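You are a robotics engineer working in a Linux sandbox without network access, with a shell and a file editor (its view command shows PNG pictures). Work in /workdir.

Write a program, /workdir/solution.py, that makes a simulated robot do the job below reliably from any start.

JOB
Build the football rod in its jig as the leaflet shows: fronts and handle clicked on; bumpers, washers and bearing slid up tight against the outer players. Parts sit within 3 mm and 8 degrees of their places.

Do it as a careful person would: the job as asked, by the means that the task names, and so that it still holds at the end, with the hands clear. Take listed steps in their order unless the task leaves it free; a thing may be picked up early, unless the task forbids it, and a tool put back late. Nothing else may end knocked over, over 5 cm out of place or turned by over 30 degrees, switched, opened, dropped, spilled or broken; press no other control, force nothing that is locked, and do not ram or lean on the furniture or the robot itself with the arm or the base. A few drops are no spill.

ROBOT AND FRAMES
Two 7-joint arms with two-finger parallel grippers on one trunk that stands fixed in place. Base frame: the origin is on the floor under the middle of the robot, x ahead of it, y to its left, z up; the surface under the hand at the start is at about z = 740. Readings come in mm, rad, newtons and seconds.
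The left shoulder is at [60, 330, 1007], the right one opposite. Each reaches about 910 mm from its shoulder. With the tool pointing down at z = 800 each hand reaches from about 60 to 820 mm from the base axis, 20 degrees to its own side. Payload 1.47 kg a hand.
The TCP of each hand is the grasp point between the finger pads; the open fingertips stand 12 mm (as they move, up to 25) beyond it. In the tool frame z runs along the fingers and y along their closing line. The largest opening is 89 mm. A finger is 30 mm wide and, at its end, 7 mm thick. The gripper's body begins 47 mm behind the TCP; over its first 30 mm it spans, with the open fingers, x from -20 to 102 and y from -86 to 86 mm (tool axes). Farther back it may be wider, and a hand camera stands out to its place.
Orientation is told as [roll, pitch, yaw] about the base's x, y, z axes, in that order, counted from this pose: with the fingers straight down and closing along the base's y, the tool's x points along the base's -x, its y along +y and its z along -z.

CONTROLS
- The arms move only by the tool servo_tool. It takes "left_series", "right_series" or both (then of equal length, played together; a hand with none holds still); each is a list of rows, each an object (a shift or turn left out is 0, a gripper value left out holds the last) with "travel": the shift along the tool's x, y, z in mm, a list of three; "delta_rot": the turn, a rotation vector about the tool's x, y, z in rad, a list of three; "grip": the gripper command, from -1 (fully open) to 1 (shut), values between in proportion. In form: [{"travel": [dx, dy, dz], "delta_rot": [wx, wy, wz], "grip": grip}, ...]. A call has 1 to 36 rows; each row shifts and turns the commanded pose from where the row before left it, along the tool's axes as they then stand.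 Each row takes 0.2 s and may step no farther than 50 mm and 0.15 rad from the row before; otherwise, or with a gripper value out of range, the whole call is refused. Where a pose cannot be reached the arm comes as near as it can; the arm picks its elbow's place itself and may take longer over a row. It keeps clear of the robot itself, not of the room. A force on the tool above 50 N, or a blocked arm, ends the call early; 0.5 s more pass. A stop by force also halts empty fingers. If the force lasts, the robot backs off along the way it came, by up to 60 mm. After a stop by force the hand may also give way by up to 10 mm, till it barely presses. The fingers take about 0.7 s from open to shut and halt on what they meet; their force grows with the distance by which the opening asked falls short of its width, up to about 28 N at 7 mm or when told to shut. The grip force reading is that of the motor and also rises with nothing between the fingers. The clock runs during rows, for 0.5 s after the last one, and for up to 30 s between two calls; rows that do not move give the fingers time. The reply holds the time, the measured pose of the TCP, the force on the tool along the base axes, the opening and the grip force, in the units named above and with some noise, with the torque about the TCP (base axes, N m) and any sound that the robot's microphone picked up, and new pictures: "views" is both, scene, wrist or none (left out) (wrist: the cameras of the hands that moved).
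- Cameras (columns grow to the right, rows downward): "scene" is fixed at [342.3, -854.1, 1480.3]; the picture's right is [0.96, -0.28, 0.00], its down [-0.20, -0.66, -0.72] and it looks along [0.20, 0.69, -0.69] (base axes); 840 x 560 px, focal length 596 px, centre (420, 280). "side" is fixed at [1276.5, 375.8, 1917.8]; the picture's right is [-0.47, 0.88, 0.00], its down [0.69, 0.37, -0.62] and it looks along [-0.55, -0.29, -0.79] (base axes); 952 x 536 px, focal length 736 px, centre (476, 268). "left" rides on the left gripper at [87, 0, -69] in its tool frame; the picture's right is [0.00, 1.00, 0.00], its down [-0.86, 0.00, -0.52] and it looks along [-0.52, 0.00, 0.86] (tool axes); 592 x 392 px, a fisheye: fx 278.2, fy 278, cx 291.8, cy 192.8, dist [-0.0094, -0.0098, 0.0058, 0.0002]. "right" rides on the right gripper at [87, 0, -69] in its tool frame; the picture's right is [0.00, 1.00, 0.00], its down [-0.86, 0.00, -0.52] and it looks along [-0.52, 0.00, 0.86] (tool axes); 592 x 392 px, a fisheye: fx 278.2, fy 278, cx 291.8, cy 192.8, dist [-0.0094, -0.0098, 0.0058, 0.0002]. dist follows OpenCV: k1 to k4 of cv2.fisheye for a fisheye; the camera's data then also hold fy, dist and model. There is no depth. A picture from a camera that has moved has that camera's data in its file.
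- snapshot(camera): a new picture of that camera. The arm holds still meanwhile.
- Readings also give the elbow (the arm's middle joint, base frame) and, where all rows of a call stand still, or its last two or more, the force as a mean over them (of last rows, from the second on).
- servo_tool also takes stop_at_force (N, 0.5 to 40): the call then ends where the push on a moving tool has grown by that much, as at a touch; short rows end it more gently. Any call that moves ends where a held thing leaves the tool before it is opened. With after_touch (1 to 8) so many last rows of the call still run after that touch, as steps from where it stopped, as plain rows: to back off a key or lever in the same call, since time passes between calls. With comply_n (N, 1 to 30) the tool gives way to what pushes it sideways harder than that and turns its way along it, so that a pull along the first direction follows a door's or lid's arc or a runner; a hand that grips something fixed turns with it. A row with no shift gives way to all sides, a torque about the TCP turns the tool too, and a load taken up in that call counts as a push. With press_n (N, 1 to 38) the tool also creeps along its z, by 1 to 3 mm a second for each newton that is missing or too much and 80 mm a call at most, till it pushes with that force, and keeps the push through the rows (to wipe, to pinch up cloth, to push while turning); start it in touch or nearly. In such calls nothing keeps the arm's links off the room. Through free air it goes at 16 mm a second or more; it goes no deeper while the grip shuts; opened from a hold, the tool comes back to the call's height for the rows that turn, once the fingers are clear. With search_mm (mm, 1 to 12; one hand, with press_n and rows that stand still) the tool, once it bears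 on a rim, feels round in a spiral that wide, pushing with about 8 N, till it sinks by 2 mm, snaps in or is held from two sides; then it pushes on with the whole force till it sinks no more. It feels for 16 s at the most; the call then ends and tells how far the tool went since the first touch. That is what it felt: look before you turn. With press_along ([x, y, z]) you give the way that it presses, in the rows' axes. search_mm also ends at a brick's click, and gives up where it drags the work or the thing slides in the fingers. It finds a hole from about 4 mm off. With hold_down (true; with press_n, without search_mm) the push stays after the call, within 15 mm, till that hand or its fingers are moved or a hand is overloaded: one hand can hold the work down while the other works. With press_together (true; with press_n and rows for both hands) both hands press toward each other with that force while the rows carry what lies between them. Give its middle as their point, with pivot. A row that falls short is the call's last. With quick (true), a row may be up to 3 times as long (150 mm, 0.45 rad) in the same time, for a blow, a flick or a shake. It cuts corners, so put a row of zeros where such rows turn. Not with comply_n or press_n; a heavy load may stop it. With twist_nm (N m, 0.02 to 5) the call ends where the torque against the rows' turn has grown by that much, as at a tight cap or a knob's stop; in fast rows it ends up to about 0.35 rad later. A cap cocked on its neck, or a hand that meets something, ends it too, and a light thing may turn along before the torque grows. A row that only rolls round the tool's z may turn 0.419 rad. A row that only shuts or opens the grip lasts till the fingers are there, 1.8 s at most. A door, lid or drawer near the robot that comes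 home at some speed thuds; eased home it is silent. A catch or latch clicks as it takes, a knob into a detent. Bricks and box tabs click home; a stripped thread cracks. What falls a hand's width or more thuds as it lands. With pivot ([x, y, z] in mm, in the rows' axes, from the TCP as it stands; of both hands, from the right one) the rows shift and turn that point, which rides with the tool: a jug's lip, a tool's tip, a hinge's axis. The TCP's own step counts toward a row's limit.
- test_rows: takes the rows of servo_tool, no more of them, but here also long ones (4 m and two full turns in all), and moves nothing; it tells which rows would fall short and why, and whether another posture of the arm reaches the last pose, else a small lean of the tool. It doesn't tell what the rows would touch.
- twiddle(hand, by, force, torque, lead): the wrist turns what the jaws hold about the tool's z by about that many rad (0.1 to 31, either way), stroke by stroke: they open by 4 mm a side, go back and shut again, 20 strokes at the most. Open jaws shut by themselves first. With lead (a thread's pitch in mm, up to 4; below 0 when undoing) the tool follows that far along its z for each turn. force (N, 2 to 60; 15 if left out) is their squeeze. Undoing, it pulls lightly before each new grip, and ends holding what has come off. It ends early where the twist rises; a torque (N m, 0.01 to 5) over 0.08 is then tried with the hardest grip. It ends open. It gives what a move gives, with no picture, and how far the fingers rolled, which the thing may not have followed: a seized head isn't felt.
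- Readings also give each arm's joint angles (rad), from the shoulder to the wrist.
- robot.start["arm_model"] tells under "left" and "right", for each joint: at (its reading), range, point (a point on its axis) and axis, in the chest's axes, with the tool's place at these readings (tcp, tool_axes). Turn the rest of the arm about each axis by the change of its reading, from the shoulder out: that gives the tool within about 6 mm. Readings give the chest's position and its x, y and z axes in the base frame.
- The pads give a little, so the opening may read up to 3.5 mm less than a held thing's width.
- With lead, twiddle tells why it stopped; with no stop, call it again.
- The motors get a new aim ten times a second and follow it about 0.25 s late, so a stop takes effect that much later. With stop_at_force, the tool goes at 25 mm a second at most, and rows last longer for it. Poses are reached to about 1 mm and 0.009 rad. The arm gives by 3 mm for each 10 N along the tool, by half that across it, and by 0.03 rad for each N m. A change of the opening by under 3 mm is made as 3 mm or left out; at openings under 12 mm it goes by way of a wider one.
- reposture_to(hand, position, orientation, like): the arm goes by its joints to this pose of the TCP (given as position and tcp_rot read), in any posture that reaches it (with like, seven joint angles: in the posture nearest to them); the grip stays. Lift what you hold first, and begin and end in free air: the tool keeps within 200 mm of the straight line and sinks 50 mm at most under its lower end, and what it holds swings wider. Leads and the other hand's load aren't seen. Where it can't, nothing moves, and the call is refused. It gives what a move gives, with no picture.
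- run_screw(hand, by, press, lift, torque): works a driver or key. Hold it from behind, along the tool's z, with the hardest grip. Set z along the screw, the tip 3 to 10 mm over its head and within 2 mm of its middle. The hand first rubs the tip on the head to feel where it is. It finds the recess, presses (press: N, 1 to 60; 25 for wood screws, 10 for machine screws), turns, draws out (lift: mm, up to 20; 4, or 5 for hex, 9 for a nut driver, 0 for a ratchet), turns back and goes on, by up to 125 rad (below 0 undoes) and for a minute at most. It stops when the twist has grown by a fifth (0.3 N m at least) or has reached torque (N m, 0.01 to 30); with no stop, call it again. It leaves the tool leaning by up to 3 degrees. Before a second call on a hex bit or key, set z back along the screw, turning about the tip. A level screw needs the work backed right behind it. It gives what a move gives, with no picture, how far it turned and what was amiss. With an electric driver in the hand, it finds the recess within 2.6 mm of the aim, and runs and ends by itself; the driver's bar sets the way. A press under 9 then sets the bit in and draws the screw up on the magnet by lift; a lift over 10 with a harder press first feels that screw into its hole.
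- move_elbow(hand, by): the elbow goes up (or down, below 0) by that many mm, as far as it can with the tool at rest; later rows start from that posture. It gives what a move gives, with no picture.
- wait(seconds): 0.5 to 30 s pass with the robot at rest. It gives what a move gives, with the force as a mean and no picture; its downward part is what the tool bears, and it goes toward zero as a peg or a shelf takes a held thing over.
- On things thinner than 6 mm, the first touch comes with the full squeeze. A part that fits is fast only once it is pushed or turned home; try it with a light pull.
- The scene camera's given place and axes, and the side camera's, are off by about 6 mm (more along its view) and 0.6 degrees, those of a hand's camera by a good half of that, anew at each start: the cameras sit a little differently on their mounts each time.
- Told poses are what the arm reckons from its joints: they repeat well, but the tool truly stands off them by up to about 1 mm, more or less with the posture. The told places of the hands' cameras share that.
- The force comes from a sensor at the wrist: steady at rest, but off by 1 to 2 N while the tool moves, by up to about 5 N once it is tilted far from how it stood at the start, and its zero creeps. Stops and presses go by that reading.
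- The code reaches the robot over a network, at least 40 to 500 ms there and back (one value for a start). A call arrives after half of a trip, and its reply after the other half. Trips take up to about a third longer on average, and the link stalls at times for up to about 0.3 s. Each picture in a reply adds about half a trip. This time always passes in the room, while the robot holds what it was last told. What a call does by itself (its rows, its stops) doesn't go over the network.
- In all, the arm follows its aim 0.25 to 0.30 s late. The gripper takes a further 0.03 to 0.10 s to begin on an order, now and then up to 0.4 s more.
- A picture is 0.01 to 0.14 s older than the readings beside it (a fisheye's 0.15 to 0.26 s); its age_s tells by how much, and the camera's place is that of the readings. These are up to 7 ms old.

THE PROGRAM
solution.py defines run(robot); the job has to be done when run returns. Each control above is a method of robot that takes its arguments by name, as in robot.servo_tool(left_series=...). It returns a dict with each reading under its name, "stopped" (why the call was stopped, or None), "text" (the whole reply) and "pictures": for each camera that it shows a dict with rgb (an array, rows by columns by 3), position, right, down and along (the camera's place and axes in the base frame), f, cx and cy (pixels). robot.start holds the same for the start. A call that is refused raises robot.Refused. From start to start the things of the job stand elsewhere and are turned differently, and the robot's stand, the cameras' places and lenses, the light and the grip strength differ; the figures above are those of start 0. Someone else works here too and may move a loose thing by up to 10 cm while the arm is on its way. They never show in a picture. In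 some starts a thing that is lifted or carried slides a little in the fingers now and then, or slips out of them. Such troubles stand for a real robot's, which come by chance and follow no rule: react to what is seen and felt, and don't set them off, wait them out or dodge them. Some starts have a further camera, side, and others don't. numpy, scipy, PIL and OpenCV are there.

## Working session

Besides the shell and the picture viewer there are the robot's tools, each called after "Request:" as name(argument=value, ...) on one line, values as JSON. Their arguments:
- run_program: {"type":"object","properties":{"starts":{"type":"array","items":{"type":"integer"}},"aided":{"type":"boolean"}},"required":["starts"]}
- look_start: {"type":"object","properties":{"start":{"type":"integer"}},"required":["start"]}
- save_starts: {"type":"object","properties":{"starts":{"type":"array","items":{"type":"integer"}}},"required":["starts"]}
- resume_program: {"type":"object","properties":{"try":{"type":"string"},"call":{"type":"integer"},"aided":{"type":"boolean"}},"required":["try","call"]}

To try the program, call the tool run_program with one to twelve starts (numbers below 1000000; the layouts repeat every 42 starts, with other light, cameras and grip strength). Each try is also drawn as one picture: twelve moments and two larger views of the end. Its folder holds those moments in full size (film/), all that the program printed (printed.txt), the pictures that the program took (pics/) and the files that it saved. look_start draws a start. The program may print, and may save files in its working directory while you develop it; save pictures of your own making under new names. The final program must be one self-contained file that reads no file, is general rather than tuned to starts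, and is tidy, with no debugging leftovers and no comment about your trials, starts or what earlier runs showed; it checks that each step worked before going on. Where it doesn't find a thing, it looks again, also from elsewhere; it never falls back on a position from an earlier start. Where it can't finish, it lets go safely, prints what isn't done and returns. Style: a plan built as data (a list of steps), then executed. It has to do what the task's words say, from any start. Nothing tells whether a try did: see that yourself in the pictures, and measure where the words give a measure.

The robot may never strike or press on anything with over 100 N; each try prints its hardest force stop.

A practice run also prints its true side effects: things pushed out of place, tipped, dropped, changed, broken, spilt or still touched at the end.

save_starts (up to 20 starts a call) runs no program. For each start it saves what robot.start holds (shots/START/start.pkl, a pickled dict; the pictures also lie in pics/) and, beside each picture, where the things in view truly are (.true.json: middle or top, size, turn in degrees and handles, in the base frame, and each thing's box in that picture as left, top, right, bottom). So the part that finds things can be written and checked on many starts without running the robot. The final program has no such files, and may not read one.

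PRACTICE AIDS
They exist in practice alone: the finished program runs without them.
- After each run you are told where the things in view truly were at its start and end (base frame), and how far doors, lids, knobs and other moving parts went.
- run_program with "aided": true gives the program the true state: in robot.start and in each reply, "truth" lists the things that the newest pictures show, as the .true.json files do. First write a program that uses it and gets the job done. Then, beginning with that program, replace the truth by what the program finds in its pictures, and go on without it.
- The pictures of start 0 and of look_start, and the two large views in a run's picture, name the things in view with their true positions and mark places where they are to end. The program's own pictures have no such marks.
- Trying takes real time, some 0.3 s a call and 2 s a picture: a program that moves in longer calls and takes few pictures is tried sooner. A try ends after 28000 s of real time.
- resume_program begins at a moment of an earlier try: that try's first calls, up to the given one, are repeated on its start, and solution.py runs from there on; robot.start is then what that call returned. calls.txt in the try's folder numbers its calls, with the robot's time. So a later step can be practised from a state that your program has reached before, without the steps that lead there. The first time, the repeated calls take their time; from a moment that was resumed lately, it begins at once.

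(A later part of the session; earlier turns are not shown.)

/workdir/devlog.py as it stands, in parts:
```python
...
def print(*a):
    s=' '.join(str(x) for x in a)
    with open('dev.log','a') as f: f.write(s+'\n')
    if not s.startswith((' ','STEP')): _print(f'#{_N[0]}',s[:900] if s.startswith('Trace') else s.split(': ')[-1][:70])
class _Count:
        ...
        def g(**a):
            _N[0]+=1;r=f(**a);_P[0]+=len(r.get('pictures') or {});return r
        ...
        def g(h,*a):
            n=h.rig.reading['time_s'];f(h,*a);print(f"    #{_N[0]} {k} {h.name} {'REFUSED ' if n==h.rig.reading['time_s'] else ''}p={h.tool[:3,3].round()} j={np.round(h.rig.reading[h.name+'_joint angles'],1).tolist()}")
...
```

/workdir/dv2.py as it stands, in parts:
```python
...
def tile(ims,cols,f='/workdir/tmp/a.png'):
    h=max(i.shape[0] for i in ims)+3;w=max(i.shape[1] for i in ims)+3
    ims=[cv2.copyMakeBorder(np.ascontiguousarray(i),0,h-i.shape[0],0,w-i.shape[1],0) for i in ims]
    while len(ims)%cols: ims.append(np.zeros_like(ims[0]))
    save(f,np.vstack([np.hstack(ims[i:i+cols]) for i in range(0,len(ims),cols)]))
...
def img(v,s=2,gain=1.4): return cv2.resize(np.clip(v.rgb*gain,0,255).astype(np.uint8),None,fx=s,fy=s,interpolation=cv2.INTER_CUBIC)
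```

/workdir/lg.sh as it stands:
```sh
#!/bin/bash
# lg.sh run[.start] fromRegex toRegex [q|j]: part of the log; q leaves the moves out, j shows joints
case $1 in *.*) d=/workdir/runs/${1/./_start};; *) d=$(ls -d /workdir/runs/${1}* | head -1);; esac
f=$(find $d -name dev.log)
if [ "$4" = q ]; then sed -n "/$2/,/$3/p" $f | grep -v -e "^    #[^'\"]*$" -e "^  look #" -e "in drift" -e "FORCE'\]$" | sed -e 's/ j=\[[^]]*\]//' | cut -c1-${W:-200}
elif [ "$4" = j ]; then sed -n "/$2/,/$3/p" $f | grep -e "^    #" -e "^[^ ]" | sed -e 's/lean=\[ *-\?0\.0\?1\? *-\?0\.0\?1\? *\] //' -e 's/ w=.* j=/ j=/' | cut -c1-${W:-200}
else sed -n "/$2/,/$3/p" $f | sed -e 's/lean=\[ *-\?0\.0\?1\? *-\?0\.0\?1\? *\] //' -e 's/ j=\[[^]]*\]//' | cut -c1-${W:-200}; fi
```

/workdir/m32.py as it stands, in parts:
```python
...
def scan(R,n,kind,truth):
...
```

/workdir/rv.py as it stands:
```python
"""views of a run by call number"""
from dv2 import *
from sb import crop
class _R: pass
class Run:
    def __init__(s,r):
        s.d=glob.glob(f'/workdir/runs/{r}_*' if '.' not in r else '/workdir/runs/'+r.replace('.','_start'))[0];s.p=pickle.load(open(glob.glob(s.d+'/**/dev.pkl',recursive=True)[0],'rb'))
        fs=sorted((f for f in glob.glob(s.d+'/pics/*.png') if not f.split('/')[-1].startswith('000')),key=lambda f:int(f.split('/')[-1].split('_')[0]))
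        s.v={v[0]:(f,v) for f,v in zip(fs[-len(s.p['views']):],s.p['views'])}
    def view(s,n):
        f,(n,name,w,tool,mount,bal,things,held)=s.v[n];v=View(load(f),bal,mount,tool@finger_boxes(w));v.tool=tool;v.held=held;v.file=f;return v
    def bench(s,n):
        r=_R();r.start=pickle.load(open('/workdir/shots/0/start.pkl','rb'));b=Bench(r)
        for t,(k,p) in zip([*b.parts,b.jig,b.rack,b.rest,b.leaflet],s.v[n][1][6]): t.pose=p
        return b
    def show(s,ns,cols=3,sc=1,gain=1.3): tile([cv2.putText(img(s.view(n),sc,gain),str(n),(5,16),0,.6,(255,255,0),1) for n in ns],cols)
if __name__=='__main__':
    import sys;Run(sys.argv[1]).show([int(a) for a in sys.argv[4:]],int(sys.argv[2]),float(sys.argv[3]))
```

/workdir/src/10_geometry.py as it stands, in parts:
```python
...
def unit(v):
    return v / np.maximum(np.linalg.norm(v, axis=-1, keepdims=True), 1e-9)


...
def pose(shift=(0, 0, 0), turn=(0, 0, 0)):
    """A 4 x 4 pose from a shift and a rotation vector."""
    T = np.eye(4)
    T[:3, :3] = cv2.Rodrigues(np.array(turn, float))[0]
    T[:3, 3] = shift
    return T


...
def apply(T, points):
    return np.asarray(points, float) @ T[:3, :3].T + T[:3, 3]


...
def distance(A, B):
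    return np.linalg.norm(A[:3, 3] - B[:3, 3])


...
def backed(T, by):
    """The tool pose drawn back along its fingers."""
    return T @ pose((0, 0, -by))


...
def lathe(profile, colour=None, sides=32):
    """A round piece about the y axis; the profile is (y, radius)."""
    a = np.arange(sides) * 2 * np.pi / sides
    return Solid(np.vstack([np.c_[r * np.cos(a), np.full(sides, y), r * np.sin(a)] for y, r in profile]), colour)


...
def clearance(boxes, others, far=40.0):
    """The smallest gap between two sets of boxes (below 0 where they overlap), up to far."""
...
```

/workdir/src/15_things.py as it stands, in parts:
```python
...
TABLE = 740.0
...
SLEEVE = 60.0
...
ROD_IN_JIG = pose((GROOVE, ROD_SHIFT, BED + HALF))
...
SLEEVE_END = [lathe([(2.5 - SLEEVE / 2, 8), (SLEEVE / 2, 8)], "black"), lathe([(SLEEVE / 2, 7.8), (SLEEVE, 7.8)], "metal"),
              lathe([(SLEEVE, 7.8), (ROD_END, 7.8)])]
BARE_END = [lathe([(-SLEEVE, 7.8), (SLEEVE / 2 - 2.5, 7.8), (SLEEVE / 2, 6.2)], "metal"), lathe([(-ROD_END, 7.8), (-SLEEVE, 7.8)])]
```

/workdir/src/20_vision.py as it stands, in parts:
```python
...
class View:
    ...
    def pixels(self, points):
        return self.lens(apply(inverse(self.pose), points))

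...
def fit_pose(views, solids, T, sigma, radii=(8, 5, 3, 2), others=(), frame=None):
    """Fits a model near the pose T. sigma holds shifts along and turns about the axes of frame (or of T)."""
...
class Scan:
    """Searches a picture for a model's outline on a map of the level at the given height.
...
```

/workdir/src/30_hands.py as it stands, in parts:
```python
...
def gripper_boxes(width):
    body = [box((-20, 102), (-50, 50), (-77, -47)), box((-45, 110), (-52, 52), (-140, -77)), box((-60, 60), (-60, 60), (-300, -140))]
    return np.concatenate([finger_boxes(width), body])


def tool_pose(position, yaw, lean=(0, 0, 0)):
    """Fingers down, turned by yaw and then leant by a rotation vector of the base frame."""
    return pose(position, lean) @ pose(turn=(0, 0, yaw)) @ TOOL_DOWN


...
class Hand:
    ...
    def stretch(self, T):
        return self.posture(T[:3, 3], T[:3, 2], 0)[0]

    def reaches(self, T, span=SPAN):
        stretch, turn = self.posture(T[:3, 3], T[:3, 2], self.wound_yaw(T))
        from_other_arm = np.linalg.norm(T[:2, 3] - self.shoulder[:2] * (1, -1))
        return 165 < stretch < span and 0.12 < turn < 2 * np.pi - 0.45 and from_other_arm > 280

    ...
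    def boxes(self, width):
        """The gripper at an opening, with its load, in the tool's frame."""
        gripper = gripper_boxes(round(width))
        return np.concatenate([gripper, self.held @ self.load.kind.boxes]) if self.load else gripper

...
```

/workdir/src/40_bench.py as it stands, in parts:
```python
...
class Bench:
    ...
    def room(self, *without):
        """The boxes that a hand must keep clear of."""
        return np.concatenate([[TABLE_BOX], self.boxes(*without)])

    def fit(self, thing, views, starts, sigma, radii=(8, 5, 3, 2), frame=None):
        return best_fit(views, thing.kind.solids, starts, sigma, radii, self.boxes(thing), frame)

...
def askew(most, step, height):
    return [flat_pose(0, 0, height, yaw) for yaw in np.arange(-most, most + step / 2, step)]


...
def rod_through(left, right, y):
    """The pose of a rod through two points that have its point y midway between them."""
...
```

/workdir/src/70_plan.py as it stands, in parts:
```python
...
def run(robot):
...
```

Request:
run_program(starts=[3,5,6,7,10,11], aided=true)

```text
start 3: the program ran to its end; ended at 862 s after 420 calls; force stops 0; side effects: none; picture: runs/025_start3/film.png
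truly, at the start (base frame, mm): player back middle [431.0, -164.0, 747.0], turned 20.0 degrees; player back middle [695.0, -304.0, 747.0], turned -70.0 degrees; player back middle [326.0, -215.0, 747.0], turned -15.0 degrees; football rod middle [732.0, 43.0, 772.0], turned 179.0 degrees; rod washer middle [638.0, 186.0, 764.0], turned -175.0 degrees; rod bumper middle [642.0, 136.0, 763.0], turned -175.0 degrees; rod bumper middle [648.0, 71.0, 763.0], turned -175.0 degrees; rod washer middle [653.0, 22.0, 764.0], turned -175.0 degrees; rod bearing middle [658.0, -33.0, 767.0], turned -175.0 degrees; player front middle [368.0, 282.0, 747.0], turned -31.0 degrees; player front middle [628.0, 572.0, 747.0], turned -129.0 degrees; player front middle [623.0, 410.0, 747.0], turned 22.0 degrees; rod handle middle [667.0, -148.0, 764.0], turned -175.0 degrees; fittings rack middle [654.0, -3.0, 749.0], turned -85.0 degrees; rod rest middle [732.0, 43.0, 756.0], turned -91.0 degrees
truly, at the end (base frame, mm): player back middle [532.0, 86.0, 789.0], turned -90.0 degrees; player back middle [532.0, -99.0, 789.0], turned -90.0 degrees; player back middle [531.0, 270.0, 789.0], turned -90.0 degrees; football rod middle [627.0, 9.0, 748.0], turned -180.0 degrees; rod washer middle [655.0, 187.0, 764.0], turned 2.0 degrees; rod bumper middle [659.0, 137.0, 763.0], turned -178.0 degrees; rod bumper middle [660.0, 72.0, 763.0], turned 2.0 degrees; rod washer middle [664.0, 22.0, 764.0], turned -178.0 degrees; rod bearing middle [665.0, -27.0, 767.0], turned -178.0 degrees; player front middle [368.0, 282.0, 747.0], turned -31.0 degrees; player front middle [628.0, 572.0, 747.0], turned -129.0 degrees; player front middle [629.0, 417.0, 747.0], turned 29.0 degrees; rod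 handle middle [671.0, -148.0, 764.0], turned -178.0 degrees
#99 FAULT rod ['left', 'right'] at [627.   4. 826.]
#99 the rod is not in both hands
#140 the hands cannot take hold of the rod
#172 the hands cannot take hold of the rod
#204 the hands cannot take hold of the rod
#236 the hands cannot take hold of the rod
#272 the hands cannot take hold of the rod
#321 the fingers did not get round the rod
#353 the hands cannot take hold of the rod
#385 the hands cannot take hold of the rod
#417 the hands cannot take hold of the rod
#420 lay the rod over the pins; click the right front on; click the middle

start 5: the program ran to its end; ended at 885 s after 428 calls; force stops 0; side effects: none; picture: runs/025_start5/film.png
truly, at the start (base frame, mm): player back middle [356.0, -245.0, 747.0], turned -96.0 degrees; player back middle [553.0, -354.0, 747.0], turned -64.0 degrees; player back middle [695.0, -392.0, 747.0], turned 1.0 degrees; football rod middle [747.0, -59.0, 772.0], turned 180.0 degrees; rod washer middle [685.0, 166.0, 764.0], turned 175.0 degrees; rod bumper middle [681.0, 116.0, 763.0], turned 175.0 degrees; rod bumper middle [676.0, 51.0, 763.0], turned 175.0 degrees; rod washer middle [672.0, 1.0, 764.0], turned 175.0 degrees; rod bearing middle [667.0, -54.0, 767.0], turned 175.0 degrees; player front middle [607.0, 457.0, 747.0], turned -66.0 degrees; player front middle [639.0, 290.0, 747.0], turned 116.0 degrees; player front middle [457.0, 415.0, 747.0], turned -12.0 degrees; rod handle middle [657.0, -168.0, 764.0], turned 175.0 degrees; fittings rack middle [668.0, -24.0, 749.0], turned -95.0 degrees
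truly, at the end (base frame, mm): player back middle [532.0, 171.0, 789.0], turned -90.0 degrees; player back middle [532.0, -15.0, 789.0], turned -90.0 degrees; player back middle [532.0, -199.0, 789.0], turned -90.0 degrees; football rod middle [707.0, -65.0, 748.0], turned -1.0 degrees; rod washer middle [681.0, 166.0, 764.0], turned 176.0 degrees; rod bumper middle [678.0, 116.0, 763.0], turned 176.0 degrees; rod bumper middle [673.0, 51.0, 763.0], turned 176.0 degrees; rod washer middle [670.0, 1.0, 764.0], turned 176.0 degrees; rod bearing middle [663.0, -53.0, 767.0], turned -4.0 degrees; player front middle [607.0, 457.0, 747.0], turned -66.0 degrees; player front middle [639.0, 290.0, 747.0], turned 116.0 degrees; player front middle [457.0, 415.0, 747.0], turned -12.0 degrees; rod handle middle [657.0, -168.0, 764.0], turned 176.0 degrees
#107 FAULT rod ['left', 'right'] at [725. -67. 826.]
#107 the rod is not in both hands
#146 the hands cannot take hold of the rod
#184 the hands cannot take hold of the rod
#222 the hands cannot take hold of the rod
#260 the hands cannot take hold of the rod
#298 the hands cannot take hold of the rod
#336 the hands cannot take hold of the rod
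#374 the hands cannot take hold of the rod
#412 the hands cannot take hold of the rod
#425 budget
#425 budget

#428 lay the rod over the pins; click the right front on; click the middle

start 6: the program ran to its end; ended at 840 s after 410 calls; force stops 0; side effects: none; picture: runs/025_start6/film.png
truly, at the start (base frame, mm): player back middle [557.0, -214.0, 747.0], turned -78.0 degrees; player back middle [467.0, -299.0, 747.0], turned -99.0 degrees; player back middle [541.0, -422.0, 747.0], turned 98.0 degrees; football rod middle [788.0, 36.0, 772.0], turned 179.0 degrees; rod washer middle [681.0, 156.0, 764.0], turned -180.0 degrees; rod bumper middle [682.0, 106.0, 763.0], turned -179.0 degrees; rod bumper middle [682.0, 41.0, 763.0], turned -180.0 degrees; rod washer middle [683.0, -9.0, 764.0], turned -179.0 degrees; rod bearing middle [683.0, -64.0, 767.0], turned -179.0 degrees; player front middle [705.0, 262.0, 747.0], turned -12.0 degrees; player front middle [491.0, 411.0, 747.0], turned 105.0 degrees; player front middle [712.0, 438.0, 747.0], turned 14.0 degrees; rod handle middle [684.0, -179.0, 764.0], turned -179.0 degrees; fittings rack middle [682.0, -34.0, 749.0], turned -89.0 degrees
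truly, at the end (base frame, mm): player back middle [582.0, -150.0, 789.0], turned -90.0 degrees; player back middle [582.0, 221.0, 789.0], turned -90.0 degrees; player back middle [582.0, 35.0, 789.0], turned -90.0 degrees; football rod middle [687.0, -47.0, 756.0], turned 178.0 degrees; rod washer middle [721.0, 156.0, 764.0], turned 0.0 degrees; rod bumper middle [720.0, 106.0, 763.0], turned 1.0 degrees; rod bumper middle [720.0, 41.0, 763.0], turned 1.0 degrees; rod washer middle [721.0, -9.0, 764.0], turned 1.0 degrees; rod bearing middle [722.0, -63.0, 767.0], turned 1.0 degrees; player front middle [709.0, 263.0, 747.0], turned -11.0 degrees; player front middle [491.0, 411.0, 747.0], turned 105.0 degrees; player front middle [712.0, 438.0, 747.0], turned 14.0 degrees; rod handle middle [723.0, -179.0, 763.0], turned 1.0 degrees
#105 FAULT rod ['left'] at [647. -45. 826.]
#105 the rod is not in both hands
#117 an end of the rod is not to be seen
#155 the fingers did not get round the rod
#191 the hands cannot take hold of the rod
#227 the hands cannot take hold of the rod
#263 the hands cannot take hold of the rod
#299 the hands cannot take hold of the rod
#335 the hands cannot take hold of the rod
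#371 the hands cannot take hold of the rod
#407 the hands cannot take hold of the rod
#410 lay the rod over the pins; click the right front on; click the middle

start 7: the program ran to its end; ended at 855 s after 424 calls; force stops 0; side effects: none; picture: runs/025_start7/film.png
truly, at the start (base frame, mm): player back middle [508.0, -319.0, 747.0], turned -84.0 degrees; player back middle [429.0, -205.0, 747.0], turned -164.0 degrees; player back middle [676.0, -397.0, 747.0], turned 3.0 degrees; football rod middle [792.0, -42.0, 772.0], turned 179.0 degrees; rod washer middle [686.0, 130.0, 764.0], turned -174.0 degrees; rod bumper middle [691.0, 80.0, 763.0], turned -174.0 degrees; rod bumper middle [699.0, 16.0, 763.0], turned -174.0 degrees; rod washer middle [704.0, -34.0, 764.0], turned -174.0 degrees; rod bearing middle [710.0, -88.0, 767.0], turned -174.0 degrees; player front middle [707.0, 311.0, 747.0], turned 159.0 degrees; player front middle [523.0, 327.0, 747.0], turned 108.0 degrees; player front middle [734.0, 455.0, 747.0], turned -141.0 degrees; rod handle middle [723.0, -203.0, 764.0], turned -174.0 degrees; fittings rack middle [706.0, -59.0, 749.0], turned -84.0 degrees
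truly, at the end (base frame, mm): player back middle [582.0, -14.0, 789.0], turned -90.0 degrees; player back middle [582.0, 170.0, 789.0], turned -90.0 degrees; player back middle [582.0, -200.0, 789.0], turned -90.0 degrees; football rod middle [673.0, -89.0, 748.0], turned 1.0 degrees; rod washer middle [705.0, 132.0, 764.0], turned 3.0 degrees; rod bumper middle [707.0, 82.0, 763.0], turned 3.0 degrees; rod bumper middle [710.0, 17.0, 763.0], turned 3.0 degrees; rod washer middle [715.0, -33.0, 764.0], turned -177.0 degrees; rod bearing middle [716.0, -88.0, 767.0], turned 4.0 degrees; player front middle [707.0, 311.0, 747.0], turned 159.0 degrees; player front middle [523.0, 327.0, 747.0], turned 108.0 degrees; player front middle [734.0, 455.0, 747.0], turned -141.0 degrees; rod handle middle [724.0, -203.0, 764.0], turned 3.0 degrees
#54 the back slipped out of the fingers
#114 FAULT rod ['left'] at [673. -93. 826.]
#114 the rod is not in both hands
#150 the hands cannot take hold of the rod
#195 the fingers did not get round the rod
#227 the hands cannot take hold of the rod
#269 the fingers did not get round the rod
#312 the fingers did not get round the rod
#344 the hands cannot take hold of the rod
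#376 the hands cannot take hold of the rod
#408 the hands cannot take hold of the rod
#421 budget
#421 budget

#424 lay the rod over the pins; click the right front on; click the middle

start 10: the program ran to its end; ended at 865 s after 426 calls; force stops 0; side effects: none; picture: runs/025_start10/film.png
truly, at the start (base frame, mm): player back middle [643.0, -372.0, 747.0], turned 150.0 degrees; player back middle [560.0, -366.0, 747.0], turned 2.0 degrees; player back middle [346.0, -409.0, 747.0], turned 70.0 degrees; football rod middle [728.0, -36.0, 772.0], turned 178.0 degrees; rod washer middle [644.0, 156.0, 764.0], turned -179.0 degrees; rod bumper middle [645.0, 106.0, 763.0], turned -179.0 degrees; rod bumper middle [646.0, 41.0, 763.0], turned -179.0 degrees; rod washer middle [647.0, -9.0, 764.0], turned -179.0 degrees; rod bearing middle [648.0, -64.0, 767.0], turned -179.0 degrees; player front middle [538.0, 257.0, 747.0], turned 91.0 degrees; player front middle [561.0, 389.0, 747.0], turned -2.0 degrees; player front middle [434.0, 471.0, 747.0], turned -97.0 degrees; rod handle middle [650.0, -179.0, 764.0], turned -179.0 degrees; fittings rack middle [647.0, -34.0, 749.0], turned -89.0 degrees; rod rest middle [728.0, -36.0, 756.0], turned -92.0 degrees
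truly, at the end (base frame, mm): player back middle [526.0, -62.0, 777.0], turned -40.0 degrees; player back middle [532.0, 170.0, 789.0], turned -90.0 degrees; player back middle [521.0, -211.0, 794.0], turned -77.0 degrees; football rod middle [623.0, -109.0, 748.0], turned 179.0 degrees; rod washer middle [653.0, 155.0, 764.0], turned -1.0 degrees; rod bumper middle [654.0, 105.0, 763.0], turned 179.0 degrees; rod bumper middle [654.0, 40.0, 763.0], turned 179.0 degrees; rod washer middle [653.0, -10.0, 764.0], turned 180.0 degrees; rod bearing middle [653.0, -65.0, 767.0], turned 179.0 degrees; player front middle [538.0, 257.0, 747.0], turned 91.0 degrees; player front middle [561.0, 389.0, 747.0], turned -2.0 degrees; player front middle [434.0, 471.0, 747.0], turned -97.0 degrees; rod handle middle [651.0, -180.0, 764.0], turned 179.0 degrees
#75 the back slipped out of the fingers
#120 FAULT rod ['left', 'right'] at [ 579. -109.  826.]
#120 the rod is not in both hands
#159 the hands cannot take hold of the rod
#197 the hands cannot take hold of the rod
#235 the hands cannot take hold of the rod
#281 the fingers did not get round the rod
#319 the hands cannot take hold of the rod
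#357 the hands cannot take hold of the rod
#395 the hands cannot take hold of the rod
#422 budget
#422 budget

#423 budget
#423 budget

#426 lay the rod over the pins; click the right front on; click the middle

start 11: the program ran to its end; ended at 822 s after 395 calls; force stops 0; side effects: none; picture: runs/025_start11/film.png
truly, at the start (base frame, mm): player back middle [444.0, -352.0, 747.0], turned -140.0 degrees; player back middle [647.0, -390.0, 747.0], turned 131.0 degrees; player back middle [338.0, -140.0, 747.0], turned 46.0 degrees; football rod middle [724.0, -17.0, 772.0], turned -179.0 degrees; rod washer middle [655.0, 163.0, 764.0], turned -178.0 degrees; rod bumper middle [656.0, 113.0, 763.0], turned -178.0 degrees; rod bumper middle [658.0, 48.0, 763.0], turned -178.0 degrees; rod washer middle [659.0, -2.0, 764.0], turned -178.0 degrees; rod bearing middle [661.0, -57.0, 767.0], turned -178.0 degrees; player front middle [722.0, 274.0, 747.0], turned 94.0 degrees; player front middle [510.0, 367.0, 747.0], turned -134.0 degrees; player front middle [647.0, 419.0, 747.0], turned 69.0 degrees; rod handle middle [664.0, -172.0, 764.0], turned -178.0 degrees; fittings rack middle [659.0, -27.0, 749.0], turned -88.0 degrees
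truly, at the end (base frame, mm): player back middle [532.0, 35.0, 789.0], turned -90.0 degrees; player back middle [532.0, -150.0, 789.0], turned -90.0 degrees; player back middle [532.0, 220.0, 789.0], turned -90.0 degrees; football rod middle [653.0, -67.0, 748.0], turned -180.0 degrees; rod washer middle [682.0, 162.0, 764.0], turned 0.0 degrees; rod bumper middle [683.0, 113.0, 763.0], turned 0.0 degrees; rod bumper middle [682.0, 47.0, 763.0], turned 0.0 degrees; rod washer middle [681.0, -3.0, 764.0], turned 0.0 degrees; rod bearing middle [682.0, -58.0, 767.0], turned 0.0 degrees; player front middle [722.0, 274.0, 747.0], turned 94.0 degrees; player front middle [510.0, 367.0, 747.0], turned -134.0 degrees; player front middle [647.0, 419.0, 747.0], turned 69.0 degrees; rod handle middle [683.0, -172.0, 764.0], turned 180.0 degrees
#103 FAULT rod ['left', 'right'] at [564. -69. 826.]
#103 the rod is not in both hands
#136 the hands cannot take hold of the rod
#168 the hands cannot take hold of the rod
#200 the hands cannot take hold of the rod
#232 the hands cannot take hold of the rod
#264 the hands cannot take hold of the rod
#296 the hands cannot take hold of the rod
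#328 the hands cannot take hold of the rod
#360 the hands cannot take hold of the rod
#392 the hands cannot take hold of the rod
#395 lay the rod over the pins; click the right front on; click the middle
```

```bash
cd /workdir && for s in 3 5 6 7 10 11; do echo == $s; grep "find_strayed_rod:" runs/025_start$s/dev.log | sed -e 's/.*rod at//' -e 's/ x\[[^]]*\]//' | head -3 | cut -c1-150; done; W=170 ./lg.sh 025.11 "FAULT" "STEP 10" q | grep -v "scan in" | head -24
```

```text
== 3
 [628.5   7.2 759.9] y[-0.    1.    0.04] truth [626.0, 9.0, 748.0] yaw -179.0 tilt 90 err [ 2.5 -1.8 11.9] (5s)
 [626.3   8.2 748.9] y[-0.01  1.    0.  ] truth [626.0, 9.0, 748.0] yaw -179.0 tilt 90 err [ 0.3 -0.8  0.9] (5s)
 [625.8   8.1 748. ] y[-0.01  1.    0.  ] truth [626.0, 9.0, 748.0] yaw -179.0 tilt 90 err [-0.2 -0.9  0. ] (5s)
== 5
 [707.  -80.9 748. ] y[0.01 1.   0.  ] truth [707.0, -65.0, 748.0] yaw -1.0 tilt 90 err [ -0.  -15.9   0. ] (5s)
 [707.4 -64.4 748. ] y[0.01 1.   0.  ] truth [707.0, -65.0, 748.0] yaw -1.0 tilt 90 err [0.4 0.6 0. ] (5s)
 [707.4 -64.5 748. ] y[0.01 1.   0.  ] truth [707.0, -65.0, 748.0] yaw -1.0 tilt 90 err [0.4 0.5 0. ] (5s)
== 6
 [651.1 -52.4 780.5] y[ 0.11  0.99 -0.09] truth [655.0, -47.0, 790.0] yaw -153.0 tilt 83 err [-3.9 -5.4 -9.5] (5s)
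 [685.6 -46.9 754.3] y[0.04 1.   0.02] truth [687.0, -47.0, 756.0] yaw 178.0 tilt 91 err [-1.4  0.1 -1.7] (5s)
 [685.1 -64.2 754.4] y[0.04 1.   0.02] truth [687.0, -47.0, 756.0] yaw 178.0 tilt 91 err [ -1.9 -17.2  -1.6] (5s)
== 7
 [672.1 -89.8 748. ] y[-0.01  1.    0.  ] truth [673.0, -89.0, 748.0] yaw 1.0 tilt 90 err [-0.9 -0.8  0. ] (5s)
 [674.3 -91.6 761. ] y[-0.01  1.    0.04] truth [673.0, -89.0, 748.0] yaw 1.0 tilt 90 err [ 1.3 -2.6 13. ] (5s)
 [668.1 -91.7 758.3] y[-0.03  1.    0.03] truth [673.0, -89.0, 748.0] yaw 1.0 tilt 90 err [-4.9 -2.7 10.3] (5s)
== 10
 [ 620.  -112.   748.6] y[0. 1. 0.] truth [623.0, -109.0, 748.0] yaw 179.0 tilt 90 err [-3.  -3.   0.6] (5s)
 [ 624.7 -111.7  762.2] y[0.02 1.   0.04] truth [623.0, -109.0, 748.0] yaw 179.0 tilt 90 err [ 1.7 -2.7 14.2] (5s)
 [ 620.3 -111.8  748.8] y[0. 1. 0.] truth [623.0, -109.0, 748.0] yaw 179.0 tilt 90 err [-2.7 -2.8  0.8] (5s)
== 11
 [652.6 -67.9 748. ] y[-0.  1.  0.] truth [653.0, -67.0, 748.0] yaw -180.0 tilt 90 err [-0.4 -0.9  0. ] (5s)
 [652.7 -67.9 748. ] y[-0.  1.  0.] truth [653.0, -67.0, 748.0] yaw -180.0 tilt 90 err [-0.3 -0.9  0. ] (5s)
 [652.6 -68.2 748. ] y[-0.  1.  0.] truth [653.0, -67.0, 748.0] yaw -180.0 tilt 90 err [-0.4 -1.2  0. ] (5s)
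FAULT rod ['left', 'right'] at [564. -69. 826.]
lay the rod over the pins: the rod is not in both hands
  find_rod_end: [ 653.5 -407.   748. ] y[ 0.001  1.    -0.006] (4s)
  find_rod_end: [651.7 271.3 748. ] y[-0.007  1.    -0.012] (1s)
  find_strayed_rod: rod at [652.6 -67.9 748. ] x[ 1.  0. -0.] y[-0.  1.  0.] truth [653.0, -67.0, 748.0] yaw -180.0 tilt 90 err [-0.4 -0.9  0. ] (5s)
  find_rod_end: [ 653.5 -407.1  748. ] y[ 0.012  1.    -0.016] (3s)
  find_rod_end: [651.9 271.2 748. ] y[-0.002  1.     0.001] (1s)
  find_strayed_rod: rod at [652.7 -67.9 748. ] x[ 1.  0. -0.] y[-0.  1.  0.] truth [653.0, -67.0, 748.0] yaw -180.0 tilt 90 err [-0.3 -0.9  0. ] (5s)
lay the rod over the pins: the hands cannot take hold of the rod
  find_rod_end: [ 653.5 -407.2  748. ] y[-0.013  1.     0.026] (3s)
  find_rod_end: [651.8 270.7 748. ] y[-0.012  1.    -0.007] (1s)
  find_strayed_rod: rod at [652.6 -68.2 748. ] x[ 1.  0. -0.] y[-0.  1.  0.] truth [653.0, -67.0, 748.0] yaw -180.0 tilt 90 err [-0.4 -1.2  0. ] (5s)
  find_rod_end: [ 653.6 -406.9  748. ] y[ 0.004  1.    -0.01 ] (3s)
  find_rod_end: [652.  271.7 748. ] y[-0.004  1.    -0.013] (1s)
  find_strayed_rod: rod at [652.8 -67.6 748. ] x[ 1.  0. -0.] y[-0.  1.  0.] truth [653.0, -67.0, 748.0] yaw -180.0 tilt 90 err [-0.2 -0.6  0. ] (5s)
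lay the rod over the pins: the hands cannot take hold of the rod
  find_rod_end: [ 653.5 -406.8  748. ] y[ 0.009  1.    -0.016] (3s)
  find_rod_end: [652.1 271.4 748. ] y[-0.002  1.     0.001] (1s)
  find_strayed_rod: rod at [652.8 -67.7 748. ] x[ 1.  0. -0.] y[-0.  1.  0.] truth [653.0, -67.0, 748.0] yaw -180.0 tilt 90 err [-0.2 -0.7  0. ] (5s)
  find_rod_end: [ 653.4 -407.1  748. ] y[-0.     1.     0.002] (3s)
  find_rod_end: [651.7 271.3 748. ] y[-0.007  1.     0.001] (1s)
  find_strayed_rod: rod at [652.6 -67.9 748. ] x[ 1.  0. -0.] y[-0.  1.  0.] truth [653.0, -67.0, 748.0] yaw -180.0 tilt 90 err [-0.4 -0.9  0. ] (5s)
lay the rod over the pins: the hands cannot take hold of the rod
  find_rod_end: [ 653.3 -407.   748. ] y[-0.003  1.     0.007] (3s)
```

```bash
cd /workdir && cat > m50.py <<'E'
from rv import *
import sys
R=Run(sys.argv[1]);n=sorted(R.v)[-9];b=R.bench(n);rod=b.rod;goal=b.jig.pose@ROD_IN_JIG
print(rod.pose.round(2))
names=['jig','rack','rest','leaflet']
for hand in b.rig.hands:
  for y in (170,230,290,330,350) if hand.side>0 else (-135,-200,-260,-330):
    hold=backed(tool_pose((0,y,0),hand.side*np.pi/2,(0,0,0)),22)
    print(hand.name,y,[(hand.reaches(T@hold),round(hand.stretch(T@hold)),round(clearance(T@hold@gripper_boxes(28),b.room(rod),3),1)) for T in (rod.pose,goal)],
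      [round(clearance(rod.pose@hold@gripper_boxes(28),b.boxes(among=[getattr(b,k)]),9),1) for k in names])
E
python m50.py 025.11
```

```text
[[  1.    -0.     0.   652.7 ]
 [  0.     1.     0.   -67.99]
 [ -0.     0.     1.   748.  ]
 [  0.     0.     0.     1.  ]]
left 170 [(np.True_, 559, np.float64(-8.0)), (np.True_, 468, 3)] [9, np.float64(-8.0), 9, 9]
left 230 [(np.True_, 540, np.float64(-7.8)), (np.True_, 444, 3)] [9, np.float64(-7.8), 9, 9]
left 290 [(np.True_, 526, 3), (np.True_, 427, np.float64(-2.9))] [9, 9, 9, 9]
left 330 [(np.True_, 520, np.float64(-8.9)), (np.True_, 419, np.float64(2.5))] [9, 9, 9, 9]
left 350 [(np.True_, 518, np.float64(-8.9)), (np.True_, 417, 3)] [9, 9, 9, 9]
right -135 [(np.True_, 531, np.float64(-13.9)), (np.True_, 429, 3)] [9, np.float64(-8.4), 9, 9]
right -200 [(np.True_, 521, 3), (np.True_, 418, 3)] [9, 9, 9, 9]
right -260 [(np.True_, 518, 3), (np.True_, 415, 3)] [9, 9, 9, 9]
right -330 [(np.True_, 522, 3), (np.True_, 421, 3)] [9, 9, 9, 9]
```

```bash
cd /workdir && cat > m51.py <<'E'
from rv import *
import re,sys
from multiprocessing import Pool
def one(r):
    R=Run(r);log=open(R.d+'/dev.log').read();out=[]
    ms=list(re.finditer(r'look #(\d+) (\w+) by \S*look_at w.*\n(?:    #.*\n)*  look #(\d+) \w+ by \S*look_at w.*\n(?:  scan.*\n)*  find_rod_end: \[(.*?)\]',log))
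    for m in ms[:6]:
        views=[R.view(int(m[1])),R.view(int(m[3]))];b=R.bench(int(m[3]));side=1 if m[2]=='left' else -1;p=np.array([float(a) for a in m[4].split()])
        t=[t for n in (int(m[1]),int(m[3])) for t in R.p['truth'][n] if t['name'].endswith(' rod')][-1]
        solids=BARE_END if side>0 else SLEEVE_END
        starts=[T for view,h in product(views,TABLE+np.arange(8,70,16)) for _,T in Scan(view,p,(70,35),h,SLEEVE).run(solids,askew(.2,.05,h))[:2]]
        fits=[fit_pose(views,solids,T,(5,4,10,.04,0,.04),(14,8,5,3,2),b.boxes(b.rod)) for T in starts]
        fits+=[fit_pose(views,solids,T,(5,4,0,0,0,.04),(8,5,3,2),b.boxes(b.rod)) for T in starts if T[2,3]<750]
        fits.sort(key=lambda f:-f.agreement-f.all_round);k=[]
        for f in fits:
            if all(distance(f.pose,g.pose)>5 for g in k): k.append(f)
        out.append(f"{r} {side:+d} {np.round(t['centre'])} "+' | '.join(f'{f.pose[:3,3].round().astype(int)} {f.agreement:.2f} {f.all_round:.2f} {f.count}' for f in k[:3]))
    return '\n'.join(out)
with Pool(2) as p:
    for s in p.imap(one,['025.3','025.5','025.6','025.7','025.10']): print(s)
E
python m51.py
```

```text
025.3 -1 [626.   9. 748.] [ 630 -331  748] 0.78 0.78 166 | [ 632 -332  741] 0.66 0.67 161 | [ 636 -331  751] 0.47 0.43 169
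025.3 +1 [626.   9. 748.] [625 345 772] 0.71 0.58 174 | [617 318 748] 0.70 0.54 137 | [617 315 743] 0.70 0.44 112
025.3 -1 [626.   9. 748.] [ 630 -331  747] 0.78 0.76 166 | [ 631 -332  740] 0.64 0.59 159 | [ 636 -331  751] 0.47 0.42 166
025.3 +1 [626.   9. 748.] [623 348 748] 0.55 0.62 125 | [618 309 748] 0.66 0.46 133 | [627 345 771] 0.53 0.58 172
025.3 -1 [626.   9. 748.] [ 630 -332  747] 0.78 0.76 166 | [ 631 -332  740] 0.59 0.47 160 | [ 635 -332  750] 0.47 0.38 167
025.3 +1 [626.   9. 748.] [623 347 750] 0.62 0.67 136 | [616 320 748] 0.69 0.56 138 | [616 347 755] 0.62 0.60 160
025.5 -1 [707. -65. 748.] [ 702 -404  747] 0.81 0.73 163 | [ 704 -404  760] 0.46 0.35 170 | [ 692 -403  766] 0.36 0.34 176
025.5 +1 [707. -65. 748.] [712 242 747] 0.78 0.64 156 | [712 275 746] 0.72 0.61 159 | [714 273 751] 0.69 0.53 163
025.5 -1 [707. -65. 748.] [ 703 -404  747] 0.81 0.83 160 | [ 704 -403  760] 0.37 0.35 170 | [ 692 -399  766] 0.29 0.33 176
025.5 +1 [707. -65. 748.] [712 275 746] 0.78 0.64 159 | [711 241 746] 0.73 0.53 157 | [710 242 752] 0.58 0.55 163
025.5 -1 [707. -65. 748.] [ 703 -404  748] 0.80 0.79 162 | [ 704 -405  761] 0.38 0.30 170 | [ 692 -403  766] 0.32 0.28 175
025.5 +1 [707. -65. 748.] [712 275 746] 0.75 0.69 159 | [712 245 748] 0.76 0.66 160 | [712 266 746] 0.70 0.50 159
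025.6 -1 [655. -47. 790.] [ 615 -386  809] 0.48 0.43 201 | [ 617 -361  808] 0.50 0.33 194 | [ 636 -389  759] 0.47 0.33 175
025.6 +1 [655. -47. 790.] [687 280 766] 0.59 0.65 172 | [679 288 750] 0.60 0.54 156 | [687 279 752] 0.60 0.42 121
025.6 -1 [687. -47. 756.] [ 673 -386  748] 0.82 0.77 168 | [ 675 -387  740] 0.60 0.48 167 | [ 679 -387  751] 0.47 0.38 173
025.6 +1 [687. -47. 756.] [698 259 748] 0.62 0.57 48 | [714 267 750] 0.54 0.59 91 | [708 268 748] 0.56 0.56 20
025.6 -1 [687. -47. 756.] [ 674 -386  748] 0.82 0.77 168 | [ 678 -384  758] 0.47 0.43 174 | [ 670 -379  768] 0.36 0.30 180
025.6 +1 [687. -47. 756.] [696 249 761] 0.71 0.50 164 | [697 256 761] 0.69 0.44 165 | [697 220 762] 0.63 0.46 163
025.7 -1 [673. -89. 748.] [ 677 -430  746] 0.89 0.86 169 | [ 686 -434  767] 0.33 0.25 184 | [ 673 -425  760] 0.31 0.26 176
025.7 +1 [673. -89. 748.] [667 250 745] 0.57 0.54 138 | [672 270 759] 0.46 0.45 166 | [659 247 768] 0.52 0.39 168
025.7 -1 [673. -89. 748.] [ 677 -430  746] 0.87 0.80 171 | [ 686 -433  767] 0.32 0.25 185 | [ 674 -396  773] 0.24 0.20 184
025.7 +1 [673. -89. 748.] [658 247 767] 0.60 0.49 168 | [673 269 748] 0.46 0.46 126 | [662 249 756] 0.48 0.42 164
025.7 -1 [673. -89. 748.] [ 677 -430  745] 0.88 0.81 169 | [ 682 -429  757] 0.38 0.37 178 | [ 673 -425  759] 0.33 0.26 175
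025.7 +1 [673. -89. 748.] [659 248 748] 0.72 0.54 141 | [671 247 773] 0.64 0.56 177 | [667 250 745] 0.55 0.55 137
025.10 -1 [ 623. -109.  748.] [ 619 -450  747] 0.76 0.78 170 | [ 625 -450  750] 0.46 0.41 175 | [ 619 -448  754] 0.29 0.30 177
025.10 +1 [ 623. -109.  748.] [622 228 753] 0.73 0.56 166 | [620 228 748] 0.66 0.51 153 | [625 229 745] 0.55 0.54 141
025.10 -1 [ 623. -109.  748.] [ 619 -450  747] 0.82 0.76 174 | [ 619 -449  752] 0.28 0.32 178 | [ 616 -443  767] 0.32 0.23 186
025.10 +1 [ 623. -109.  748.] [618 208 742] 0.81 0.67 104 | [622 228 753] 0.70 0.71 163 | [630 226 776] 0.56 0.50 183
025.10 -1 [ 623. -109.  748.] [ 619 -450  747] 0.83 0.77 174 | [ 625 -451  750] 0.48 0.42 174 | [ 616 -450  761] 0.42 0.30 181
025.10 +1 [ 623. -109.  748.] [621 229 754] 0.67 0.55 156 | [626 230 742] 0.55 0.54 157 | [622 203 751] 0.61 0.47 144
```

```bash
cd /workdir && cat > m52.py <<'E'
from rv import *
import re,sys
from multiprocessing import Pool
def one(r):
    R=Run(r);log=open(R.d+'/dev.log').read();out=[]
    ms=list(re.finditer(r'look #(\d+) (\w+) by \S*look_at w.*\n(?:    #.*\n)*  look #(\d+) \w+ by \S*look_at w.*\n(?:  scan.*\n)*  find_rod_end: \[(.*?)\] y\[(.*?)\]',log))
    for s,m in list(zip(ms,ms[1:]))[:7]:
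        if s[2]!='right' or m[2]!='left': continue
        t0=time.process_time()
        views=[R.view(int(m[1])),R.view(int(m[3]))];b=R.bench(int(m[3]));p,y=(np.array([float(a) for a in s[i].split()]) for i in(4,5))
        t=[t for n in (int(m[1]),int(m[3])) for t in R.p['truth'][n] if t['name'].endswith(' rod')][-1]
        tips=[np.array([*(p+680*y)[:2],h])+d*X for d in range(-24,25,8) for h in TABLE+np.arange(8,70,12)]
        fits=[b.fit(b.rod,views,rod_through(p+680*unit(q-p),p,0),(0,0,0,.008,0,.008),(10,6,3,2),pose(p)) for q in tips]
        fits.sort(key=lambda f:-f.agreement);k=[]
        for f in fits:
            if all(distance(f.pose,g.pose)>2.5 for g in k): k.append(f)
        out.append(f"{r} {(2*np.array(t['centre'])-p).round()} "+' | '.join(f'{apply(f.pose,340*Y).round().astype(int)} {f.agreement:.2f} {f.all_round:.2f} {f.count}' for f in k[:3])+f' {time.process_time()-t0:.0f}s')
    return '\n'.join(out)
with Pool(2) as p:
    for s in p.imap(one,['025.3','025.5','025.6','025.7','025.10']): print(s)
E
python m52.py
```

```text
025.3 [622. 349. 748.] [622 349 745] 0.72 0.56 269 | [615 349 749] 0.68 0.50 232 | [622 349 765] 0.62 0.43 310 3s
025.3 [622. 349. 748.] [612 349 741] 0.80 0.75 158 | [621 349 745] 0.74 0.71 270 | [615 349 750] 0.65 0.42 233 3s
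025.3 [622. 350. 748.] [624 348 752] 0.73 0.62 287 | [620 348 742] 0.71 0.75 231 | [615 348 750] 0.70 0.63 246 3s
025.3 [622. 349. 748.] [612 348 741] 0.82 0.65 158 | [618 348 737] 0.73 0.53 192 | [615 348 750] 0.68 0.56 244 3s
025.5 [712. 274. 748.] [710 276 752] 0.70 0.54 354 | [712 276 746] 0.70 0.49 345 | [717 275 780] 0.54 0.45 367 3s
025.5 [711. 274. 748.] [710 276 752] 0.72 0.71 353 | [712 276 760] 0.59 0.49 366 | [704 275 775] 0.53 0.35 358 3s
025.5 [712. 274. 748.] [712 276 746] 0.71 0.49 336 | [703 276 732] 0.69 0.52 284 | [710 276 753] 0.68 0.44 353 3s
025.5 [712. 274. 748.] [710 276 753] 0.66 0.48 354 | [704 276 732] 0.62 0.49 287 | [714 276 740] 0.61 0.61 331 3s
025.6 [695. 292. 771.] [670 289 745] 0.52 0.37 290 | [689 287 746] 0.51 0.42 277 | [666 290 760] 0.47 0.29 318 3s
025.6 [700. 292. 764.] [696 293 756] 0.63 0.53 209 | [692 293 769] 0.60 0.41 251 | [693 294 749] 0.58 0.52 132 3s
025.6 [700. 292. 764.] [692 294 769] 0.62 0.42 252 | [696 293 779] 0.60 0.36 293 | [697 291 807] 0.56 0.33 349 3s
025.6 [700. 292. 764.] [696 293 757] 0.66 0.64 210 | [692 293 770] 0.64 0.41 252 | [687 293 788] 0.59 0.36 298 3s
025.7 [669. 252. 748.] [667 250 746] 0.65 0.67 242 | [661 250 751] 0.60 0.50 297 | [673 250 763] 0.54 0.42 357 3s
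025.7 [669. 252. 748.] [658 249 745] 0.69 0.59 212 | [653 249 749] 0.56 0.29 237 | [665 249 750] 0.56 0.61 273 3s
025.7 [669. 252. 748.] [667 250 746] 0.59 0.49 246 | [652 249 748] 0.57 0.28 211 | [674 249 763] 0.55 0.63 361 3s
025.7 [669. 252. 748.] [660 249 752] 0.56 0.54 296 | [665 249 750] 0.54 0.67 279 | [673 249 763] 0.53 0.52 362 3s
025.10 [627. 232. 748.] [626 230 770] 0.76 0.50 336 | [619 230 754] 0.75 0.39 259 | [634 230 744] 0.70 0.51 196 3s
025.10 [627. 232. 748.] [618 230 743] 0.79 0.62 87 | [630 230 755] 0.70 0.50 305 | [628 230 777] 0.67 0.45 344 3s
025.10 [627. 232. 748.] [625 230 771] 0.76 0.49 337 | [619 230 754] 0.74 0.47 271 | [632 230 747] 0.68 0.56 250 3s
025.10 [627. 232. 748.] [625 229 772] 0.72 0.45 341 | [619 230 755] 0.71 0.39 284 | [628 229 778] 0.69 0.48 352 3s
```

```bash
cd /workdir && cat > m53.py <<'E'
from rv import *
import re,sys
ims=[]
for r,tip in (('025.3',(622,349,748)),('025.10',(627,232,748)),('025.7',(669,252,748))):
    R=Run(r);log=open(R.d+'/dev.log').read()
    m=[m for m in re.finditer(r'look #(\d+) (\w+) by \S*look_at w.*\n(?:    #.*\n)*  look #(\d+) \w+ by \S*look_at w.*\n(?:  scan.*\n)*  find_rod_end: \[(.*?)\] y\[(.*?)\]',log) if m[2]=='left'][1]
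    for n in (m[1],m[3]):
        v=R.view(int(n));c=v.pixels(np.array(tip,float)).astype(int);im=img(v,2,1.3);c0=np.maximum(2*c-(200,90),0)
        ims.append(im[c0[1]:c0[1]+180,c0[0]:c0[0]+400])
tile(ims,2)
E
python m53.py
```

```text
(no output)
```

View /workdir/tmp/a.png

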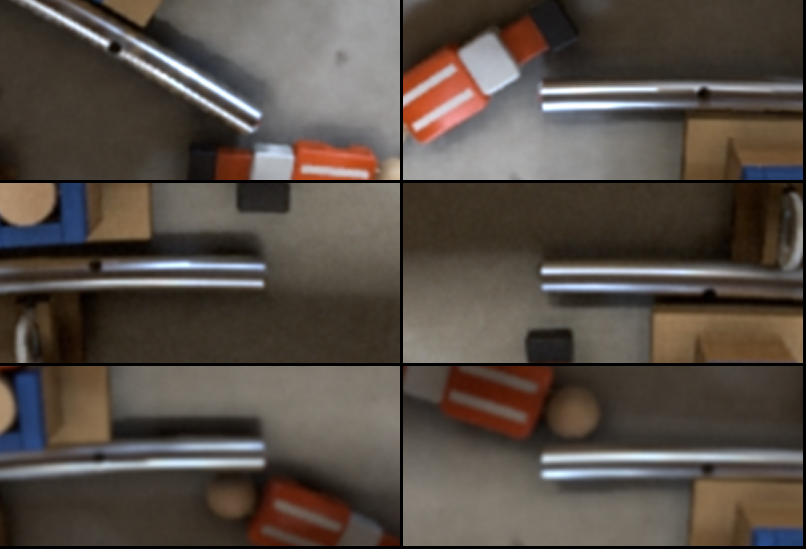

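```bash
cd /workdir && python - <<'E'
s=open('m52.py').read()
s=s.replace("fits=[b.fit(b.rod,views,rod_through(p+680*unit(q-p),p,0),(0,0,0,.008,0,.008),(10,6,3,2),pose(p)) for q in tips]",
"S=[lathe([(200,float(sys.argv[1])),(369,float(sys.argv[1]))],'light'),lathe([(0,7.8),(200,7.8)])];fits=[fit_pose(views,S,rod_through(p+680*unit(q-p),p,0),(0,0,0,.008,0,.008),(10,6,3,2),b.boxes(b.rod),pose(p)) for q in tips]")
s=s.replace("k[:3]","k[:2]").replace("[:7]","[:5]")
open('m52b.py','w').write(s)
E
python m52b.py 6.5
```

```text
025.3 [622. 349. 748.] [620 349 747] 0.66 0.48 263 | [611 349 750] 0.58 0.23 198 2s
025.3 [622. 349. 748.] [620 349 747] 0.67 0.48 265 | [610 349 750] 0.58 0.27 201 2s
025.3 [622. 350. 748.] [615 348 733] 0.68 0.36 183 | [620 348 747] 0.67 0.50 264 2s
025.5 [712. 274. 748.] [712 276 752] 0.81 0.48 269 | [717 276 766] 0.49 0.23 296 3s
025.5 [711. 274. 748.] [712 276 751] 0.85 0.61 268 | [716 276 737] 0.71 0.44 234 2s
025.5 [712. 274. 748.] [712 276 751] 0.83 0.50 270 | [706 276 734] 0.62 0.45 224 2s
025.6 [695. 292. 771.] [679 288 751] 0.43 0.34 270 | [674 290 767] 0.37 0.21 298 2s
025.6 [700. 292. 764.] [698 293 765] 0.71 0.61 279 | [693 293 753] 0.53 0.50 193 2s
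025.6 [700. 292. 764.] [698 293 764] 0.75 0.70 276 | [693 294 753] 0.58 0.50 192 2s
025.7 [669. 252. 748.] [668 250 752] 0.63 0.59 214 | [662 249 740] 0.58 0.32 156 2s
025.7 [669. 252. 748.] [667 250 750] 0.63 0.53 199 | [672 249 764] 0.51 0.47 271 2s
025.7 [669. 252. 748.] [667 250 750] 0.65 0.40 202 | [662 249 740] 0.54 0.25 157 2s
025.10 [627. 232. 748.] [626 230 747] 0.78 0.67 224 | [621 230 764] 0.60 0.34 277 2s
025.10 [627. 232. 748.] [626 230 747] 0.77 0.59 223 | [621 230 765] 0.54 0.31 277 2s
025.10 [627. 232. 748.] [626 230 747] 0.76 0.61 223 | [621 230 764] 0.58 0.32 276 2s
```

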